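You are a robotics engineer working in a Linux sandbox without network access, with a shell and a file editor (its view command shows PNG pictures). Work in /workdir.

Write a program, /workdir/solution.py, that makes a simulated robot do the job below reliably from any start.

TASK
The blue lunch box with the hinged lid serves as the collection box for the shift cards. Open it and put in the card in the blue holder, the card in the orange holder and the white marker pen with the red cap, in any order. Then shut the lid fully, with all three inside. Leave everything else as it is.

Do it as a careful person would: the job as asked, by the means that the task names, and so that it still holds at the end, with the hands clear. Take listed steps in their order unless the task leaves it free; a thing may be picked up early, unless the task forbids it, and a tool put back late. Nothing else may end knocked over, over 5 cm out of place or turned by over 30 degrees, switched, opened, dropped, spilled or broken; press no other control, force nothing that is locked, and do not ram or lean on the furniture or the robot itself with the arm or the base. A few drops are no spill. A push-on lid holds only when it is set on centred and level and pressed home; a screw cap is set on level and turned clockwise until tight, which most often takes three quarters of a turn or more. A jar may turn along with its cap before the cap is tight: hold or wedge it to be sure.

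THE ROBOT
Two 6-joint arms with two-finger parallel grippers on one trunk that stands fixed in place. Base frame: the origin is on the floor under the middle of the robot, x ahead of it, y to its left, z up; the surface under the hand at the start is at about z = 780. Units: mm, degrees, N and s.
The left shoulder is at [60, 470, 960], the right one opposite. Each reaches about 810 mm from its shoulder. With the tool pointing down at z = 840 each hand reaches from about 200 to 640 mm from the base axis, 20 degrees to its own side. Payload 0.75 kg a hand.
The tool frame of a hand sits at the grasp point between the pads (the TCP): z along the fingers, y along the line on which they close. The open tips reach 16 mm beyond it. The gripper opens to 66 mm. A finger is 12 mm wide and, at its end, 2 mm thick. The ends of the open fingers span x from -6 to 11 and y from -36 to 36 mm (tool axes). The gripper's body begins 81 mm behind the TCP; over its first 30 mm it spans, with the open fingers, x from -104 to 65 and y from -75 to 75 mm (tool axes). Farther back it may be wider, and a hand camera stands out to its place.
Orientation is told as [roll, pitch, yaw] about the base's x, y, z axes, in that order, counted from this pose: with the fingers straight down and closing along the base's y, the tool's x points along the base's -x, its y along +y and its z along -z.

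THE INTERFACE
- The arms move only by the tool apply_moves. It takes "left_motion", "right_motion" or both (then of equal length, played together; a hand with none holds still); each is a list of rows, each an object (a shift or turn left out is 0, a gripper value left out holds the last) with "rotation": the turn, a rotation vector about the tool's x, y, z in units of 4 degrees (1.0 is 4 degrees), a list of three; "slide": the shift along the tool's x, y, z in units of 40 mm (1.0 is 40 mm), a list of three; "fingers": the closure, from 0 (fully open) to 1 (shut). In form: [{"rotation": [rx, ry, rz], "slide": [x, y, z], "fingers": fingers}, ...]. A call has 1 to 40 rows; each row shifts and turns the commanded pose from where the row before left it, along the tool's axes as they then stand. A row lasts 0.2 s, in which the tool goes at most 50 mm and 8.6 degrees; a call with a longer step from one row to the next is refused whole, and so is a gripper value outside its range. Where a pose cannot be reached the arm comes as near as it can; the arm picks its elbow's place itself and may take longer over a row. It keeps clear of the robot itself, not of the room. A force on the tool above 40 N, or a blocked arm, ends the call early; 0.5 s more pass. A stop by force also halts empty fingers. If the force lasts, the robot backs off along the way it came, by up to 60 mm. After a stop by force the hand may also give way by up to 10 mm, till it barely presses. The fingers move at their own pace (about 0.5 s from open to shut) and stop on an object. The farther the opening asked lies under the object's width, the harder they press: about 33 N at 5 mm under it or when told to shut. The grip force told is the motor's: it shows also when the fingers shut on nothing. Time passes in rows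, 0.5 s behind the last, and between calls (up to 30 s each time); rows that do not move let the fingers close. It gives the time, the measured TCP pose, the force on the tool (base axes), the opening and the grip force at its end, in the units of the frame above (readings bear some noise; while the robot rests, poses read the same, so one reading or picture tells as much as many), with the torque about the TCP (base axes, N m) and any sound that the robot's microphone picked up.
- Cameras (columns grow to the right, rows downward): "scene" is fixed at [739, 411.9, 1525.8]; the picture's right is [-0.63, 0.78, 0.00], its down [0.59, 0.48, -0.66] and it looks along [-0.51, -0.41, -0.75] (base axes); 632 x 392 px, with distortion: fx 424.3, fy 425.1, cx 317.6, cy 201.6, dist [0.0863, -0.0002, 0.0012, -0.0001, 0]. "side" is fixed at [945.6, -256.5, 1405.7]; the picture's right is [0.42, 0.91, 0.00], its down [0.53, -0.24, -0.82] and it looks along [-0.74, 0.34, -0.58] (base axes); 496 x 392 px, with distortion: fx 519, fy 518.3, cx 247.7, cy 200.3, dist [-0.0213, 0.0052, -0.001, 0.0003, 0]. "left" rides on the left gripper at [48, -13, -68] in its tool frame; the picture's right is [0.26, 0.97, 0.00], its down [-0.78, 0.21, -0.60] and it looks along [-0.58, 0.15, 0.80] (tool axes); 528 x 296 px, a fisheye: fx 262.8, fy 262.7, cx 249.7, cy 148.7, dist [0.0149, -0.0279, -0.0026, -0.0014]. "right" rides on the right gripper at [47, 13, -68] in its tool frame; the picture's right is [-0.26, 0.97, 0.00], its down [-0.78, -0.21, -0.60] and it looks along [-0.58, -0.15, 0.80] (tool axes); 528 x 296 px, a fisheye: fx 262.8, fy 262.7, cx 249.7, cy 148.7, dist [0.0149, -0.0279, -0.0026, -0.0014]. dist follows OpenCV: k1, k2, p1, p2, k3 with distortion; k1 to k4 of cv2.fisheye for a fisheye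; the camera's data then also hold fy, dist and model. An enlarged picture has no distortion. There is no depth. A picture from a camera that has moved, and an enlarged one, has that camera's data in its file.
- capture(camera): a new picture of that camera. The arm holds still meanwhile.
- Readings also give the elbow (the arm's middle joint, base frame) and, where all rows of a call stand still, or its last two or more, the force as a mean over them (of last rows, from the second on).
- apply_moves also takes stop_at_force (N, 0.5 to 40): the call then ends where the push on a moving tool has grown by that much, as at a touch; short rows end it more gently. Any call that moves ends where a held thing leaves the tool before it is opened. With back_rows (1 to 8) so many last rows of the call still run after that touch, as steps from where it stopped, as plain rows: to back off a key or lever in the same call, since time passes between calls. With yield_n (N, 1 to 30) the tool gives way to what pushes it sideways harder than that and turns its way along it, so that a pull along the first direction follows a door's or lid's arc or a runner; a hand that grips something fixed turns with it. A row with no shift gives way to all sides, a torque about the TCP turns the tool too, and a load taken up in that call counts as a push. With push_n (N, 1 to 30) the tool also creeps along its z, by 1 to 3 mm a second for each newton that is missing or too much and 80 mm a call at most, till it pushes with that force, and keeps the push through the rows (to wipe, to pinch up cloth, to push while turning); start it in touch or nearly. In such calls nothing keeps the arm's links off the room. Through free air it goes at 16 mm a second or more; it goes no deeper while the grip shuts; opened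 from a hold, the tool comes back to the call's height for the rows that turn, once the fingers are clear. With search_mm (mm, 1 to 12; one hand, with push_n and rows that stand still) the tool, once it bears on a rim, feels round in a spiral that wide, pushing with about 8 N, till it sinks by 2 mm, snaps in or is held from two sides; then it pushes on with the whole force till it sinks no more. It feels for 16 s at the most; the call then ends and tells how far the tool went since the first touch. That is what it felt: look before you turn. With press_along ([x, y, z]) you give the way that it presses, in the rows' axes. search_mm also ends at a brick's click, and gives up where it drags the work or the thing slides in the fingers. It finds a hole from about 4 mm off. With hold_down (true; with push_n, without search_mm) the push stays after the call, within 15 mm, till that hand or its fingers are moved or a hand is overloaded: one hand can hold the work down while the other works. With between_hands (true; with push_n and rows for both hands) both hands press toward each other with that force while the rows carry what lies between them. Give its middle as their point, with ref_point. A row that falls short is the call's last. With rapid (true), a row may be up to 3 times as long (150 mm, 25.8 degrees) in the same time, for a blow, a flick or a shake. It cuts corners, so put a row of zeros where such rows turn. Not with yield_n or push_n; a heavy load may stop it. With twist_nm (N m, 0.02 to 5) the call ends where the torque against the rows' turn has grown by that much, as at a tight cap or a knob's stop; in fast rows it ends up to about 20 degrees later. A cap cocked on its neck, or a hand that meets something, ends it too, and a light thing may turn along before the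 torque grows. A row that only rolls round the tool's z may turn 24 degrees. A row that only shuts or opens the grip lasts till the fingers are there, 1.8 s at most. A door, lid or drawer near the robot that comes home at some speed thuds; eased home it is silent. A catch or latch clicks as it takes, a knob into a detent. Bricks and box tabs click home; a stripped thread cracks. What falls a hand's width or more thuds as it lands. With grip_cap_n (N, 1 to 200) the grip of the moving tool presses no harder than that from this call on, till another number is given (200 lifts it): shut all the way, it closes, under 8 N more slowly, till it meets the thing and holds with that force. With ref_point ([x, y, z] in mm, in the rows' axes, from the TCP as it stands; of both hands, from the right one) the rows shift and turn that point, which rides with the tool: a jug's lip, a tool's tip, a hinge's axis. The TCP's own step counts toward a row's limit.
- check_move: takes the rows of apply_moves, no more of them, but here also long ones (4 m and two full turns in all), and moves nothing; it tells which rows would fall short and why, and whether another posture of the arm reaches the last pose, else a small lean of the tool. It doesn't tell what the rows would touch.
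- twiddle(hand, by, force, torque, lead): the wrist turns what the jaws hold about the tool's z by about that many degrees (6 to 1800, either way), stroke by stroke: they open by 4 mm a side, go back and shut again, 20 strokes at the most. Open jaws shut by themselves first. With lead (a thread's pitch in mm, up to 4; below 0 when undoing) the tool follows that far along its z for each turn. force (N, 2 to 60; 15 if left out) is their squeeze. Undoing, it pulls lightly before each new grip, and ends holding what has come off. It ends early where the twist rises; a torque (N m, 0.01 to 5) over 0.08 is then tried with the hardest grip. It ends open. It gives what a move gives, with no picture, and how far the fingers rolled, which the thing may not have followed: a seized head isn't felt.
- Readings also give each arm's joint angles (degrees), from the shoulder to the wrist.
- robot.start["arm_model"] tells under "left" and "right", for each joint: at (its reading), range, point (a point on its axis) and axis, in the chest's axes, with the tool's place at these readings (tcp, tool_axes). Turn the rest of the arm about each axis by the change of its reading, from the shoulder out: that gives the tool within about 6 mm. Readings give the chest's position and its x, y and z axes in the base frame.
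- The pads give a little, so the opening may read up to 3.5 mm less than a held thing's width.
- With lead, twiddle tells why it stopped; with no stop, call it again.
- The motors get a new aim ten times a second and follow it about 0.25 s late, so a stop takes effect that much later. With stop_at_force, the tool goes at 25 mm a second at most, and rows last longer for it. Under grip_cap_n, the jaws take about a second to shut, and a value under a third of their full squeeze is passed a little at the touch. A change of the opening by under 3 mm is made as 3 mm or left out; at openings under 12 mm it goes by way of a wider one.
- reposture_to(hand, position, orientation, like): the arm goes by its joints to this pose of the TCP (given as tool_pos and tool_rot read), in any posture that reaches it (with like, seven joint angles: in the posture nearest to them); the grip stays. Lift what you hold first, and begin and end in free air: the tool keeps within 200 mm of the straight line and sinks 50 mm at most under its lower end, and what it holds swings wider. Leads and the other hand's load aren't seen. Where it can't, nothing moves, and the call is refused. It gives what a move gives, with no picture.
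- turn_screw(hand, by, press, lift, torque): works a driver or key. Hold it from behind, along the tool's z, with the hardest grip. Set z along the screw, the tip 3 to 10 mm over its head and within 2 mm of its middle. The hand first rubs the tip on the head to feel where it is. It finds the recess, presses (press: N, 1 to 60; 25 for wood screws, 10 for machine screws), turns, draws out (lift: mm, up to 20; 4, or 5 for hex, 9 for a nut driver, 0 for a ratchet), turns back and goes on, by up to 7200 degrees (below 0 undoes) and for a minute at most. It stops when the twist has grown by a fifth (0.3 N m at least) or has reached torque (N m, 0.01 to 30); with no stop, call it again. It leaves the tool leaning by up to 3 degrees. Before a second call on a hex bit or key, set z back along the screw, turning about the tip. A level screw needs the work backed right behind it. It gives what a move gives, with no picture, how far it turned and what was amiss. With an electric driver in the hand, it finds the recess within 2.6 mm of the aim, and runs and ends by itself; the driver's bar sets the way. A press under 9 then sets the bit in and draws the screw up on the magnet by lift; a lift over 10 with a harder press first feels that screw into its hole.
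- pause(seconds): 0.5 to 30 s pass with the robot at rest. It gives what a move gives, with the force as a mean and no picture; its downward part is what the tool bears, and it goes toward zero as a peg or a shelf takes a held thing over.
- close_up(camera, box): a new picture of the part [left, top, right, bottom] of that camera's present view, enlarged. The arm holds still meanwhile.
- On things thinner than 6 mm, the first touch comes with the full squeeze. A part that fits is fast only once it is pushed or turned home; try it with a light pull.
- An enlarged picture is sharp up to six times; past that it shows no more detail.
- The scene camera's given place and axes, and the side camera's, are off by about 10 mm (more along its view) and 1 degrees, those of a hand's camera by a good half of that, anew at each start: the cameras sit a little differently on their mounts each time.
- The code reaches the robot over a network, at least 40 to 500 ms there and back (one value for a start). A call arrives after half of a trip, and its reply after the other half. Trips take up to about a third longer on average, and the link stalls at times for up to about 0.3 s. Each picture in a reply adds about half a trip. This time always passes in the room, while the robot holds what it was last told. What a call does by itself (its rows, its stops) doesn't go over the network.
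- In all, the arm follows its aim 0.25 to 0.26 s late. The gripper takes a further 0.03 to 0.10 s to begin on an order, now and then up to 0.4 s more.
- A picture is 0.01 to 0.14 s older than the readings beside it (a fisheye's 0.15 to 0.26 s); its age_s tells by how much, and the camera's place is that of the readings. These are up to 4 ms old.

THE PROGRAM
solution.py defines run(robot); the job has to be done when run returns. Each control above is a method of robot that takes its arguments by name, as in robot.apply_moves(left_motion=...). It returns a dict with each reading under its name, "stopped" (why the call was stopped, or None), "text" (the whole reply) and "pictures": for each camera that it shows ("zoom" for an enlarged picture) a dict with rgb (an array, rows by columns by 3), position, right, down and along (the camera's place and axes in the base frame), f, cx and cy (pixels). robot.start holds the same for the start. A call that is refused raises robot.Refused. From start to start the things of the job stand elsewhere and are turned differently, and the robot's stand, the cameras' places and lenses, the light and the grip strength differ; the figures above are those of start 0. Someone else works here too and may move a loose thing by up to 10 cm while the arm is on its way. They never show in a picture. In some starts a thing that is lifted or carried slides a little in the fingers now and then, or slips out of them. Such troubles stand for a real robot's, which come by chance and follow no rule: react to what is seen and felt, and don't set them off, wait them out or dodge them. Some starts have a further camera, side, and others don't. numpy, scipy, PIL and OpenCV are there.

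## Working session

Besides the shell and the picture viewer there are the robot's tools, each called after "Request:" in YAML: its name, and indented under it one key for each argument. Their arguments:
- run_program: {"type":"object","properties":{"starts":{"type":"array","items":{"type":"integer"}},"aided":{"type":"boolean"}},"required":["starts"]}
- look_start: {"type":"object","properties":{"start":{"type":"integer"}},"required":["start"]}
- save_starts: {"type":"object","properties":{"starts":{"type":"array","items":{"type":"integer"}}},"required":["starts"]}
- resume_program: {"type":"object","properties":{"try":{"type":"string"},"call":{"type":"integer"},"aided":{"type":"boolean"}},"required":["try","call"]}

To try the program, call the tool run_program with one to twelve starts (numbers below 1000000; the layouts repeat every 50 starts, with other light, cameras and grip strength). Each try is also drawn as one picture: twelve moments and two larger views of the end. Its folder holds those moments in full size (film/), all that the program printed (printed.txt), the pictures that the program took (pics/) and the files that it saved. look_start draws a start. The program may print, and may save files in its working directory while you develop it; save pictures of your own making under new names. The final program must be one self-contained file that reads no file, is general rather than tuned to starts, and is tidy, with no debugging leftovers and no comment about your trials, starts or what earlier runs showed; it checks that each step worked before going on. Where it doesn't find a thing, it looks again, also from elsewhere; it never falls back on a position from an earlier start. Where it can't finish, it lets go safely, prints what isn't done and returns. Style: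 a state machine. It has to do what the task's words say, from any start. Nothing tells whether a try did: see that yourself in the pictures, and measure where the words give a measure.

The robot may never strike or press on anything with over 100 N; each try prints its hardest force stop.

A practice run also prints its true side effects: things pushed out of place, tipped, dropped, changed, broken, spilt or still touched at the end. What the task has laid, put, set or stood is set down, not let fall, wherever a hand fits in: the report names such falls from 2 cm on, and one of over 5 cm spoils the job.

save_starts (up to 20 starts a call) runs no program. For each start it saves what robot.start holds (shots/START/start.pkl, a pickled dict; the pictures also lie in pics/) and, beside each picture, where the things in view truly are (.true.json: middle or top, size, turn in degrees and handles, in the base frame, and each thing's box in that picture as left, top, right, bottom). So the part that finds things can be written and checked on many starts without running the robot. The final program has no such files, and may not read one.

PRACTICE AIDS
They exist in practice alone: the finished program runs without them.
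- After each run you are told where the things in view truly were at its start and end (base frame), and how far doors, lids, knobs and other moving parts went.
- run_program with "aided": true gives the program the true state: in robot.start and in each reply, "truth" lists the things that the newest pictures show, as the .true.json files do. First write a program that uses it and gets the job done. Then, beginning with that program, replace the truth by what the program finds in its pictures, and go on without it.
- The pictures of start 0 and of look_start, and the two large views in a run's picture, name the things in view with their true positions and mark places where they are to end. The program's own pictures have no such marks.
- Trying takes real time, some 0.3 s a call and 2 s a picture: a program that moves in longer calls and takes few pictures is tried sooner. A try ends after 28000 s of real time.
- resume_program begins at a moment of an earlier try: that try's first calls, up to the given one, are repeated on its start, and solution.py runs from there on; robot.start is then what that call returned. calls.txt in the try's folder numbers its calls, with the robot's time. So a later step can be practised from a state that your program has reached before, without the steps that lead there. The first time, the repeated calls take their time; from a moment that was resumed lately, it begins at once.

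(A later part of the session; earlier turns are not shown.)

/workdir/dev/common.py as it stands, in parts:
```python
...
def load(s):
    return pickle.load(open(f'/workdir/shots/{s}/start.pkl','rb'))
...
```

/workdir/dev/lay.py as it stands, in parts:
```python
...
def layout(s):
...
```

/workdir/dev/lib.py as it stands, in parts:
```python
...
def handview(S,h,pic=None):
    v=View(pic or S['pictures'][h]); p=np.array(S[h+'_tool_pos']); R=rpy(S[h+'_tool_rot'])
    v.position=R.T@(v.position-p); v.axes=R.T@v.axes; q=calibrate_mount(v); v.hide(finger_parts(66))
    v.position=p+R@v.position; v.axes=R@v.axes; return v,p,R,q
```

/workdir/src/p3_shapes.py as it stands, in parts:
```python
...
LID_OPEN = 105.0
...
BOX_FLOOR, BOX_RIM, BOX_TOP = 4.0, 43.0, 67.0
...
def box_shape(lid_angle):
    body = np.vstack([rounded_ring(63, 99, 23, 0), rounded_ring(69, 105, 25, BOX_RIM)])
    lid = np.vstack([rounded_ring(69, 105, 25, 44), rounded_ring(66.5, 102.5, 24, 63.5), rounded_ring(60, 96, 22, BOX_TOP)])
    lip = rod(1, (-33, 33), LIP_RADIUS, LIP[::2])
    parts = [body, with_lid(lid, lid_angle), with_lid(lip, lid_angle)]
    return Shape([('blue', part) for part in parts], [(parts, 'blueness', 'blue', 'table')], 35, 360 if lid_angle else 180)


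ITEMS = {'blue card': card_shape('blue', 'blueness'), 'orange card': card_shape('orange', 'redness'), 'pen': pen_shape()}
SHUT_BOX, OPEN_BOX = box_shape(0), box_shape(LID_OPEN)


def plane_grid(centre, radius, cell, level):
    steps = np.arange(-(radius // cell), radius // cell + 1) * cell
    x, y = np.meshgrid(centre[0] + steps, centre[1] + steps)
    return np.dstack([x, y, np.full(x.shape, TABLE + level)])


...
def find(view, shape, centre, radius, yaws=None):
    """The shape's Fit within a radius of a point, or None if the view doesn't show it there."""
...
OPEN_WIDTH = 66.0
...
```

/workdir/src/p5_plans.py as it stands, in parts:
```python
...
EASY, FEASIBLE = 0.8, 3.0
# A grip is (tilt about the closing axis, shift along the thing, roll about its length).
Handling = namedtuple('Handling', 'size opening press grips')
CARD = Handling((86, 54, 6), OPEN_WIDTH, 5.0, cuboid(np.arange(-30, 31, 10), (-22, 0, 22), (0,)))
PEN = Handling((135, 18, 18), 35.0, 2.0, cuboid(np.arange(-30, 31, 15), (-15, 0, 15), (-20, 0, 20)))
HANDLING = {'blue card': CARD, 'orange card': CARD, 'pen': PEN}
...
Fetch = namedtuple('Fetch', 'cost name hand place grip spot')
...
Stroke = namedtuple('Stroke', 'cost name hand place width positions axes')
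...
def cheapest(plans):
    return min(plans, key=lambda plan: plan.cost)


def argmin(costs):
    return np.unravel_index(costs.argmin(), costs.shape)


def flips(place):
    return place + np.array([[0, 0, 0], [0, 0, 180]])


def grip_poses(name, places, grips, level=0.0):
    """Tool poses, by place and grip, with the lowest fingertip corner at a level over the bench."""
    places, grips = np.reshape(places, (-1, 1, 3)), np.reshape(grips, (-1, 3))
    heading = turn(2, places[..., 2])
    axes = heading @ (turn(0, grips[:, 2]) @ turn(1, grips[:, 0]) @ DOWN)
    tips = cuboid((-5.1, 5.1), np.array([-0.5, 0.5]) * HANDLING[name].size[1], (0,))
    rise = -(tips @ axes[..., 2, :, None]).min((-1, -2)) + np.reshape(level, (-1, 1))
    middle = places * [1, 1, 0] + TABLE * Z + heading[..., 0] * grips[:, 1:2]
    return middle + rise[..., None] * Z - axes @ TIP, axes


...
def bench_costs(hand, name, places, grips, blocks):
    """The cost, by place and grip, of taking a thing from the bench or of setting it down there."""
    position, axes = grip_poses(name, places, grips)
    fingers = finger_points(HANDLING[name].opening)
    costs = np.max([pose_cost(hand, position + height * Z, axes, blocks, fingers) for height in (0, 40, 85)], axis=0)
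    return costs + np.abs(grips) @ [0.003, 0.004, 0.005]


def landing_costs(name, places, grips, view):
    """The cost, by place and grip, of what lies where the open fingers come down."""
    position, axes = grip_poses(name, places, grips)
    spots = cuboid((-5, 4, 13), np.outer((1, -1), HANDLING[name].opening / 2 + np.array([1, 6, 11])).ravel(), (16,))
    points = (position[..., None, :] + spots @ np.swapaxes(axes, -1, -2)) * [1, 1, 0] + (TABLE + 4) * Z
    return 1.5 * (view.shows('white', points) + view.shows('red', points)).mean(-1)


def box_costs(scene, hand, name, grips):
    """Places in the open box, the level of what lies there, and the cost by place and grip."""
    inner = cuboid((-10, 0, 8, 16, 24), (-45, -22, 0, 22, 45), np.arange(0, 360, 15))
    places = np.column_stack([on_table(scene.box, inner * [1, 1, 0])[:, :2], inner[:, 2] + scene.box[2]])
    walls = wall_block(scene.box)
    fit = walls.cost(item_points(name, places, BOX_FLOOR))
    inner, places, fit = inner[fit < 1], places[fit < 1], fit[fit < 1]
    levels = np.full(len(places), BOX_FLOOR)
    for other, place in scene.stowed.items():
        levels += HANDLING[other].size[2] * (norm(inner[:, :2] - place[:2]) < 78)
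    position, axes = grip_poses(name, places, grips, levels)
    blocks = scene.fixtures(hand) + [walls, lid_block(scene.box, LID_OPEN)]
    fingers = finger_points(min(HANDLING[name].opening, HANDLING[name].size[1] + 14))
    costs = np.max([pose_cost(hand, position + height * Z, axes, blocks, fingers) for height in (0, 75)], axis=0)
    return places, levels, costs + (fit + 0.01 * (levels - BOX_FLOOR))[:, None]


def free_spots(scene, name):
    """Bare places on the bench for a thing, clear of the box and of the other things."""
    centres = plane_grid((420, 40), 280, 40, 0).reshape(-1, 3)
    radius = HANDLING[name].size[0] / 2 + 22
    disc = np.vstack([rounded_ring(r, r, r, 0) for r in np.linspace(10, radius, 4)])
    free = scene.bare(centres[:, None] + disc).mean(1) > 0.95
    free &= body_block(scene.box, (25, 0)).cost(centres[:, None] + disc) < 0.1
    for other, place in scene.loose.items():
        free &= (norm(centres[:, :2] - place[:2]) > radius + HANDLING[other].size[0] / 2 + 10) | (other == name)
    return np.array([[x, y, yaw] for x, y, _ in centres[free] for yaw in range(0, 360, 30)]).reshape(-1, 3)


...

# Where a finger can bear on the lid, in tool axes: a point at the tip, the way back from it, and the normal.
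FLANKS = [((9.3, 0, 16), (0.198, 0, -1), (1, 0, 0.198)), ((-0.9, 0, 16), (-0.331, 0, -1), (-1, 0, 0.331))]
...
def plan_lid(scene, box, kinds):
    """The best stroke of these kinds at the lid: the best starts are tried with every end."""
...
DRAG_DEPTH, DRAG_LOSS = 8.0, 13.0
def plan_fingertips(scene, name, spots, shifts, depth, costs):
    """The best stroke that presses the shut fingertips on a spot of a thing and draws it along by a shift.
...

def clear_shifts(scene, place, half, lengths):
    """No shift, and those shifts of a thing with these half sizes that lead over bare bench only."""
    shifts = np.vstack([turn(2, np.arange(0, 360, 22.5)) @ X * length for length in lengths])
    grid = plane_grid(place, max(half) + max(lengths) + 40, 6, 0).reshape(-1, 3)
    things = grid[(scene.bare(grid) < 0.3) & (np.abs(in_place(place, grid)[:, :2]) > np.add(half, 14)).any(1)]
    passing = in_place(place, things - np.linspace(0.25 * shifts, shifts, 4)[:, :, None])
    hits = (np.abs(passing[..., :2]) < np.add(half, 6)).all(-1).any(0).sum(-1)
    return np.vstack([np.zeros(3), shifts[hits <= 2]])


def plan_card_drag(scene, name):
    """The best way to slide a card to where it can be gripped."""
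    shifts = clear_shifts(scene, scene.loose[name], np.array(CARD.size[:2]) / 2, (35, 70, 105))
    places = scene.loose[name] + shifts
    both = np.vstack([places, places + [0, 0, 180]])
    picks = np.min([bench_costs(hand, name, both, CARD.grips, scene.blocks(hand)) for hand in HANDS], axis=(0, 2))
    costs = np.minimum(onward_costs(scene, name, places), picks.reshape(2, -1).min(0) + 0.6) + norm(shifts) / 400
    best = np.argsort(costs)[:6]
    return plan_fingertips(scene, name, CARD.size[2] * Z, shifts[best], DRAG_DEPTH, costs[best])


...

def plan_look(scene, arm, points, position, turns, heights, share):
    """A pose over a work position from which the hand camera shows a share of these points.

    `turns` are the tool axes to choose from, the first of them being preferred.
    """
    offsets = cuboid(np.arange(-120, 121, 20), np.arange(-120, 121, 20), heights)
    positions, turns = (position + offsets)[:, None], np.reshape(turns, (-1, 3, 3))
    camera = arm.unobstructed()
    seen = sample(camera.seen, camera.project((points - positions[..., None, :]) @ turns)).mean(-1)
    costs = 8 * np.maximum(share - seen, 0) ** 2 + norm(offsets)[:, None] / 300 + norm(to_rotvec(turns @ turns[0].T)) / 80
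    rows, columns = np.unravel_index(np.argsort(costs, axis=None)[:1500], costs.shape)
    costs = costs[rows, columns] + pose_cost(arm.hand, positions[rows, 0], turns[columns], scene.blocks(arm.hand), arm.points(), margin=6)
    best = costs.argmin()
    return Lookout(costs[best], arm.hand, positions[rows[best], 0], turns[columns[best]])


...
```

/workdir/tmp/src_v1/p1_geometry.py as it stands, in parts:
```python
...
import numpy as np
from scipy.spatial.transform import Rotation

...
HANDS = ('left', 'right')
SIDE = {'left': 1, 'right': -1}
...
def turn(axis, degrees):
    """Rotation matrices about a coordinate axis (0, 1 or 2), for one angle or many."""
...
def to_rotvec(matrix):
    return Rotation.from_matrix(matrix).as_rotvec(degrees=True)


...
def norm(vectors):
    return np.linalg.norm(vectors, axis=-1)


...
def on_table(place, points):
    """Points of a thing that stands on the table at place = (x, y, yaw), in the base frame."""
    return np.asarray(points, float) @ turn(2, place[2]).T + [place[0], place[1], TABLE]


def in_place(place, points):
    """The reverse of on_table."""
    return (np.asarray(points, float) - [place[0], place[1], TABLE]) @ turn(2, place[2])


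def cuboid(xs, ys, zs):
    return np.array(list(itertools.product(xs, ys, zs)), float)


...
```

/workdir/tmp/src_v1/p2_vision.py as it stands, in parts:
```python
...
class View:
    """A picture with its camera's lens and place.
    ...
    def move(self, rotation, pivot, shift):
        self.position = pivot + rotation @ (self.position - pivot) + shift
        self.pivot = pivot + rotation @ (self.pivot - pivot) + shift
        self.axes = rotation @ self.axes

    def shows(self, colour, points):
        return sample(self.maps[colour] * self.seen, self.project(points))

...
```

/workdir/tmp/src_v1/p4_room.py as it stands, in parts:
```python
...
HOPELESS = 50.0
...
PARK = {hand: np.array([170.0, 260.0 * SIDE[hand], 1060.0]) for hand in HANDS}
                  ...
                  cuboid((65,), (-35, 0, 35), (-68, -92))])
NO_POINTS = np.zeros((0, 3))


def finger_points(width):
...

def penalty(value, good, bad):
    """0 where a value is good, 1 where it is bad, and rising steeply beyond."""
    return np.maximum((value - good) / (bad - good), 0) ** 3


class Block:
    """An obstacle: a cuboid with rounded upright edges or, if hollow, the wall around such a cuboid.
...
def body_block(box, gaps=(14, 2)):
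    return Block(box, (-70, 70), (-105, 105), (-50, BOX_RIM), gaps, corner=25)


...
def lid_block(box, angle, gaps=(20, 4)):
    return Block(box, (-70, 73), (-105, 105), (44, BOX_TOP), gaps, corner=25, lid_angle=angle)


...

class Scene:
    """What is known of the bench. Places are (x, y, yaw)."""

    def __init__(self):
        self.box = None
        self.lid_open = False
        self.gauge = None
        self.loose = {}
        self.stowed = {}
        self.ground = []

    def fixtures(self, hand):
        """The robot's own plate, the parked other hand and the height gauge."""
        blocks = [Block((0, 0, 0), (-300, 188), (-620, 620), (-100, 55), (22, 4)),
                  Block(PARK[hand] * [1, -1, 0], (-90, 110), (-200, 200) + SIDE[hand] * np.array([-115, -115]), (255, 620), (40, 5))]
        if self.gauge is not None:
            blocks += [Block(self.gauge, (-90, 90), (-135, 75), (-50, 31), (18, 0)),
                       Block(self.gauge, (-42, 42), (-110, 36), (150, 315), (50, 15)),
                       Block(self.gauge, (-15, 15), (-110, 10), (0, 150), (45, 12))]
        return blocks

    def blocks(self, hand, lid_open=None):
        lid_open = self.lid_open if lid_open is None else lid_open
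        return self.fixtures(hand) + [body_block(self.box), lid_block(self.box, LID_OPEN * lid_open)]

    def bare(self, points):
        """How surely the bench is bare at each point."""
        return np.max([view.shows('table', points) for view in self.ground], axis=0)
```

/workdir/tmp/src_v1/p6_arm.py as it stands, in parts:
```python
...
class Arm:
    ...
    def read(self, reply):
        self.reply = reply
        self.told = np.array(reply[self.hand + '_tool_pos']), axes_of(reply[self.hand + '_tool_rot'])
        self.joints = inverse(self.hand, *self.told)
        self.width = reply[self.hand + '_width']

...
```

```bash
cd /workdir; python3 - <<'EOF'
p='src/p1_geometry.py'; s=open(p).read()
s=s.replace("from scipy.spatial.transform import Rotation","from scipy.spatial import cKDTree\nfrom scipy.spatial.transform import Rotation")
open(p,'w').write(s)

p='src/p4_room.py'; s=open(p).read()
s=s[:s.index("class Scene:")]+'''class Scene:
    """What is known of the bench. Places are (x, y, yaw)."""

    def __init__(self):
        self.box = None
        self.lid_open = False
        self.gauge = None
        self.loose = {}
        self.stowed = {}
        self.covered = NO_POINTS

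    def loading(self, box):
        """The same scene with the box standing open at a given place."""
        scene = copy.copy(self)
        scene.box, scene.lid_open = box, True
        return scene

    def fixtures(self, hand):
        """The robot's own plate, the parked other hand and the height gauge."""
        blocks = [Block((0, 0, 0), (-300, 188), (-620, 620), (-100, 55), (20, 3)),
                  Block(PARK[hand] * [1, -1, 0], (-90, 110), (-200, 200) + SIDE[hand] * np.array([-115, -115]), (255, 620), (40, 5))]
        if self.gauge is not None:
            blocks += [Block(self.gauge, (-90, 90), (-135, 75), (-50, 31), (18, 0)),
                       Block(self.gauge, (-42, 42), (-110, 36), (150, 315), (50, 15)),
                       Block(self.gauge, (-15, 15), (-110, 10), (0, 150), (45, 12))]
        return blocks

    def blocks(self, hand):
        return self.fixtures(hand) + [body_block(self.box), lid_block(self.box, LID_OPEN * self.lid_open)]

    def map_bench(self, views):
        """Notes the points where no view shows bare bench, other than at the box and the loose things."""
        grid = plane_grid(BENCH, BENCH_RADIUS, 5, 0)
        masks = [cv2.medianBlur(np.uint8(view.shows('table', grid) < 0.4), 3) for view in views]
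        covered = grid[np.all([cv2.dilate(mask, np.ones((3, 3))) for mask in masks], axis=0)]
        covered = covered[~within(self.box, BOX_HALF + 30, covered)]
        for name, place in self.loose.items():
            covered = covered[~within(place, HALF[name] + 18, covered)]
        self.covered = covered

    def obstacles(self, but=()):
        """Points of all that lies on the bench, but for some named things."""
        places = {name: place for name, place in {**self.loose, 'box': self.box}.items() if name not in but}
        return np.vstack([self.covered] + [footprint(name, place) for name, place in places.items()])
'''
s=s.replace('''NO_POINTS = np.zeros((0, 3))
''','''NO_POINTS = np.zeros((0, 3))
BENCH, BENCH_RADIUS = np.array([480.0, 40.0]), 460
''')
s=s.replace('''def penalty(value''','''def within(place, half, points):
    return (np.abs(in_place(place, points)[..., :2]) < half).all(-1)


def footprint(name, place):
    return on_table(place, cuboid(*np.linspace(-HALF[name], HALF[name], 15).T, (0,)))


def penalty(value''')
s=s.replace("BOX_HALF + 30","HALF['box'] + 30")
open(p,'w').write(s)

p='src/p3_shapes.py'; s=open(p).read()
s=s.replace('''SHUT_BOX, OPEN_BOX = box_shape(0), box_shape(LID_OPEN)
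''','''SHUT_BOX, OPEN_BOX = box_shape(0), box_shape(LID_OPEN)
SIZE = {'blue card': (86, 54, 6), 'orange card': (86, 54, 6), 'pen': (135, 18, 18), 'box': (142, 210, BOX_TOP)}
HALF = {name: np.array(size[:2]) / 2 for name, size in SIZE.items()}
''')
open(p,'w').write(s)

p='src/p5_plans.py'; s=open(p).read()
s=s.replace("'size opening press grips'","'opening press grips'")
s=s.replace("Handling((86, 54, 6), OPEN_WIDTH","Handling(OPEN_WIDTH").replace("Handling((135, 18, 18), 35.0, 2.0, cuboid(np.arange(-30, 31, 15), (-15, 0, 15), (-20, 0, 20)))","Handling(35.0, 2.0, cuboid(np.arange(-30, 31, 15), (-15, 0, 15), np.arange(-20, 21, 10)))")
s=s.replace("HANDLING[name].size","SIZE[name]").replace("HANDLING[other].size","SIZE[other]").replace("CARD.size[2]","SIZE[name][2]")
a=s.index("def free_spots("); b=s.index("# Where a finger can bear")
s=s[:a]+'''def free_spots(scene, loading, name):
    """Places on the bench for a thing that are clear of all else, now and while the box is loaded."""
    centres = plane_grid((420, 40), 280, 35, 0).reshape(-1, 3)
    gaps, _ = cKDTree(np.vstack([scene.obstacles([name]), footprint('box', loading.box)])).query(centres)
    free = centres[gaps > HALF[name][0] + 18]
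    return np.array([[x, y, yaw] for x, y, _ in free for yaw in range(0, 360, 30)]).reshape(-1, 3)


def pick_costs(scene, hand, name, view):
    """The cost of taking a loose thing, by flip and grip; a close view also favours its hand's present turn."""
    places, grips = flips(scene.loose[name]), HANDLING[name].grips
    costs = bench_costs(hand, name, places, grips, scene.blocks(hand))
    if view is not None:
        _, axes = grip_poses(name, places, grips)
        change = norm(to_rotvec((axes @ view.tool_axes.T).reshape(-1, 3, 3))).reshape(costs.shape)
        costs += landing_costs(name, places, grips, view) + np.minimum(change / 50, 0.5)
    return costs


def plan_fetch(loading, name, hands=HANDS, view=None):
    """The best way to take a loose thing straight into the open box."""
    plans, grips = [], HANDLING[name].grips
    for hand in hands:
        costs = pick_costs(loading, hand, name, view)
        if costs.min() < HOPELESS:
            costs += box_costs(loading, hand, name, grips)[2].min(0)
        flip, grip = argmin(costs)
        plans.append(Fetch(costs[flip, grip], name, hand, flips(loading.loose[name])[flip], grips[grip], None))
    return cheapest(plans)


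def onward_costs(loading, name, places):
    """The cost of taking a thing from each of these places into the open box."""
    grips = HANDLING[name].grips
    grips = grips[~grips[:, 1:].any(1)]
    both = np.vstack([places, places + [0, 0, 180]])
    costs = [bench_costs(hand, name, both, grips, loading.blocks(hand)) + box_costs(loading, hand, name, grips)[2].min(0)
             for hand in HANDS]
    return np.min(costs, axis=(0, 2)).reshape(2, -1).min(0)


def plan_relay(scene, loading, name, hands=HANDS, view=None):
    """The best way to move a loose thing to a spot from which it can go into the box."""
    spots, grips = free_spots(scene, loading, name), HANDLING[name].grips
    plans = [Fetch(HOPELESS, name, None, None, None, None)]
    if len(spots):
        onward = onward_costs(loading, name, spots) + norm(spots[:, :2] - scene.loose[name][:2]) / 2000
        best = np.argsort(onward)[:400]
        spots, onward = spots[best], onward[best]
        for hand in hands:
            picks = pick_costs(scene, hand, name, view)
            usable = np.argsort(picks.min(0))[:12]
            costs = bench_costs(hand, name, spots, grips[usable], scene.blocks(hand)) + picks.min(0)[usable] + onward[:, None]
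            spot, grip = argmin(costs)
            place = flips(scene.loose[name])[picks[:, usable[grip]].argmin()]
            plans.append(Fetch(costs[spot, grip], name, hand, place, grips[usable[grip]], spots[spot]))
    return cheapest(plans)


'''+s[b:]
a=s.index("def clear_shifts("); b=s.index("def plan_look(")
s=s[:a]+'''def clear_shifts(name, place, obstacles, lengths):
    """Those shifts of a thing that meet none of the obstacles."""
    shifts = np.vstack([turn(2, np.arange(0, 360, 22.5)) @ X * length for length in lengths])
    near = obstacles[within(place, HALF[name] + max(lengths) + 10, obstacles) & ~within(place, HALF[name] + 6, obstacles)]
    hits = within(place, HALF[name] + 6, near - np.linspace(0.25 * shifts, shifts, 4)[:, :, None])
    return shifts[~hits.any((0, 2))]


def plan_card_drag(scene, loading, name):
    """The best way to slide a card to where it can be gripped."""
    shifts = clear_shifts(name, scene.loose[name], scene.obstacles([name]), (35, 70, 105))
    if not len(shifts):
        return Stroke(HOPELESS, name, None, None, None, None, None)
    places = scene.loose[name] + shifts
    both = np.vstack([places, places + [0, 0, 180]])
    picks = np.min([bench_costs(hand, name, both, CARD.grips, scene.blocks(hand)) for hand in HANDS], axis=(0, 2))
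    costs = np.minimum(onward_costs(loading, name, places), picks.reshape(2, -1).min(0) + 1) + norm(shifts) / 400
    best = np.argsort(costs)[:6]
    return plan_fingertips(scene, name, SIZE[name][2] * Z, shifts[best], DRAG_DEPTH, costs[best])


def plan_berth(scene):
    """Where the box should stand to be loaded: where it is, unless its lid is much easier to work nearby."""
    def lid_cost(box):
        opening = plan_lid(scene, box, (Opening, Hooking)).cost
        return opening if opening >= HOPELESS else opening + plan_lid(scene, box, (Shutting,)).cost

    best, berth = lid_cost(scene.box), scene.box
    for shift in clear_shifts('box', scene.box, scene.covered, (28, 50, 75, 100, 125)):
        box = scene.box + shift
        crowded = sum(within(box, HALF['box'] + 35, footprint(*loose)).any() for loose in scene.loose.items())
        effort = 1.5 + norm(shift) / 150 + 0.3 * crowded
        if effort < best and (cost := effort + lid_cost(box)) < best:
            best, berth = cost, box
    return berth


'''+s[b:]
open(p,'w').write(s)
EOF
cat > dev/t_plan.py <<'EOF'
from lib import *
import time
np.set_printoptions(precision=0,suppress=True)
def scene_of(s):
    L=layout(s); S=load(s); sc=Scene(); sc.box=L['box']; sc.gauge=np.array([*(L['gauge'] if L['gauge'] is not None else (600,-10)),0])
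    sc.loose={n:L[k] for n,k in zip(ITEMS,('blue','orange','pen'))}; sc.ground=[]
    for c in('scene','side'):
        v=View(S['pictures'][c]); F=find(v,SHUT_BOX,L['box'],60,[L['box'][2]]); v.move(F.tilt,v.pivot,F.lift*Z)
        v.move(turn(2,L['box'][2]-F.place[2]),F.place*[1,1,0],(L['box']-F.place)*[1,1,0]); sc.ground.append(v)
    for h in HANDS:
        v,p,R,q=handview(S,h); v.pivot=p; v.doubt=(2.5,4); F=find(v,SHUT_BOX,L['box'],80,[L['box'][2]])
        if F and F.support>.4:
            v.move(F.tilt,v.pivot,F.lift*Z); v.move(turn(2,L['box'][2]-F.place[2]),F.place*[1,1,0],(L['box']-F.place)*[1,1,0]); sc.ground.append(v)
    sc.map_bench(sc.ground)
    return sc
if __name__=='__main__':
  for s in (map(int,sys.argv[1:]) if sys.argv[1:] else range(40)):
    sc=scene_of(s); t=time.time(); b=plan_berth(sc); ld=sc.loading(b); o=plan_lid(sc,b,(Opening,Hooking))
    line=f'{s:2d} {(b-sc.box)[:2]} open {o.cost:.1f}{str(o.hand)[0]}{o.width}'
    c=plan_lid(sc,b,(Shutting,)); line+=f' shut {c.cost:.1f}{c.hand[0]}'
    if norm(b-sc.box)>1: line+=' drag %.1f'%plan_fingertips(sc,'box',BOX_TOP*Z,b-sc.box,8,0).cost
    for n in ITEMS:
        f=plan_fetch(ld,n); line+=f' | {n[0]} {f.cost:.1f}{f.hand[0]}'
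        if f.cost>EASY:
            r=plan_relay(sc,ld,n); line+=f' R {r.cost:.1f}{str(r.hand)[0]}'
            if min(r.cost,f.cost)>1.5 and n!='pen': d=plan_card_drag(sc,ld,n); line+=f' D {d.cost:.1f} {(d.positions[3]-d.positions[2])[:2] if d.hand else 0}'
    print(line,f'{time.time()-t:.0f}s',flush=True)
EOF
cd dev; (python3 t_plan.py $(seq 0 2 39) > ../tmp/pl0.txt 2>&1 &  python3 t_plan.py $(seq 1 2 39) > ../tmp/pl1.txt 2>&1; wait); sort -n ../tmp/pl0.txt ../tmp/pl1.txt
```

```text
 0 [0. 0.] open 0.1l0.0 shut 0.9l | b 0.1l | o 2.6r R 0.1r | p 0.2l 5s
 1 [0. 0.] open 0.2l0.0 shut 0.3l | b 0.0l | o 0.1r | p 0.2l 5s
 2 [0. 0.] open 0.4r0.0 shut 0.9l | b 2.5l R 0.9l | o 1.1r R 1.0r | p 0.7r 4s
 3 [0. 0.] open 0.1r0.0 shut 1.3r | b 0.5l | o 0.1r | p 0.2r 5s
 4 [-71.  71.] open 0.3l0.0 shut 0.2l drag 0.2 | b 0.0l | o 5.2r R 0.5r | p 0.6l 31s
 5 [0. 0.] open 1.3r66.0 shut 0.4r | b 0.0l | o 0.0r | p 11.1r R 2.1l 5s
 6 [0. 0.] open 0.7l66.0 shut 0.2l | b 0.0l | o 0.1r | p 0.4r 5s
 7 [0. 0.] open 0.1l0.0 shut 0.4l | b 0.0l | o 0.0r | p 0.1l 6s
 8 [0. 0.] open 0.1r0.0 shut 0.9l | b 7.5l R 1.2l | o 0.2r | p 0.3r 3s
 9 [0. 0.] open 0.2r0.0 shut 0.8r | b 10.5l R 0.3l | o 0.0r | p 0.1r 5s
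10 [0. 0.] open 0.0l0.0 shut 0.5l | b 0.0l | o 1.1r R 0.1r | p 0.1l 6s
11 [0. 0.] open 0.1r0.0 shut 0.8l | b 4.1l R 0.9l | o 0.1r | p 0.1r 5s
12 [0. 0.] open 0.9l66.0 shut 0.4l | b 1.2l R 0.2l | o 5.2l R 0.1r | p 0.1l 5s
13 [0. 0.] open 0.0r0.0 shut 0.8r | b 0.2l | o 0.1r | p 0.1r 4s
14 [0. 0.] open 0.1l0.0 shut 0.6l | b 1.2l R 0.9l | o 0.5r | p 0.3r 5s
15 [0. 0.] open 0.0l0.0 shut 0.3l | b 2.9l R 0.1l | o 0.2l | p 0.0l 4s
16 [-115.   48.] open 1.7l66.0 shut 0.4l drag 0.2 | b 0.9l R 0.5l | o 0.5r | p 3.2l R 50.0N 10s
17 [0. 0.] open 1.5l66.0 shut 0.4l | b 7.8l R 0.1l | o 2.3l R 0.1r | p 0.0l 15s
18 [0. 0.] open 1.5l66.0 shut 0.4l | b 0.2l | o 0.9r R 0.9r | p 6.4l R 0.7l 15s
19 [0. 0.] open 0.1r0.0 shut 0.8l | b 0.3l | o 0.1r | p 0.1r 4s
20 [0. 0.] open 0.0l0.0 shut 0.4l | b 50.0l R 50.0N D 0.6 [-118.    0.] | o 50.0l R 4.4r D 1.5 [-83.   0.] | p 4.1l R 2.5r 6s
21 [0. 0.] open 0.0l0.0 shut 0.5l | b 7.2l R 1.2l | o 2.9r R 0.1r | p 0.1l 6s
22 [0. 0.] open 0.1l0.0 shut 0.6l | b 0.1l | o 1.8r R 0.4r | p 0.1l 4s
23 [0. 0.] open 0.1l0.0 shut 0.9l | b 0.1l | o 1.6l R 0.1r | p 0.1l 6s
24 [0. 0.] open 0.8r66.0 shut 0.3r | b 0.1l | o 0.0r | p 0.1r 7s
25 [0. 0.] open 0.1l0.0 shut 0.6l | b 0.1l | o 0.1r | p 0.1r 6s
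26 [-88.  88.] open 0.7l66.0 shut 0.4l drag 0.3 | b 3.0l R 0.1l | o 0.8r R 0.8r | p 7.3r R 1.2l 29s
27 [-38.  92.] open 0.1l0.0 shut 0.5l drag 0.6 | b 0.2l | o 50.0l R 0.2r | p 1.4l R 0.2r 60s
28 [0. 0.] open 0.0r0.0 shut 0.5r | b 0.1l | o 0.0r | p 0.1r 6s
29 [0. 0.] open 0.6r0.0 shut 0.6l | b 0.9l R 0.5l | o 2.6r R 0.5r | p 0.2l 6s
30 [-69. -29.] open 0.0r0.0 shut 0.8r drag 0.3 | b 1.0l R 0.4l | o 0.0r | p 0.4r 56s
31 [0. 0.] open 2.1l66.0 shut 0.4l | b 2.5l R 0.5l | o 1.1l R 0.1r | p 0.8l R 0.3l 29s
32 [0. 0.] open 0.1l0.0 shut 0.4l | b 2.0l R 0.2l | o 4.8r R 0.2r | p 0.1l 6s
33 [0. 0.] open 1.3l66.0 shut 0.4l | b 0.0l | o 0.2r | p 50.0l R 2.3l 3s
34 [-125.    0.] open 0.6l66.0 shut 0.2l drag 0.1 | b 1.2l R 1.2l | o 3.0r R 0.2r | p 8.0l R 1.1r 24s
35 [0. 0.] open 0.0l0.0 shut 0.4r | b 0.0l | o 0.1r | p 0.1r 4s
36 [-69.  29.] open 0.6l66.0 shut 0.3l drag 0.1 | b 0.1l | o 3.6l R 0.0l | p 0.4l 35s
37 [0. 0.] open 0.1l0.0 shut 0.6l | b 0.1l | o 0.1r | p 0.1l 5s
38 [0. 0.] open 0.0l0.0 shut 0.5l | b 0.1l | o 0.1r | p 0.1l 5s
39 [-46. -19.] open 0.4r0.0 shut 0.7l drag 0.3 | b 6.4l R 0.8l | o 0.7r | p 0.2l 64s
```

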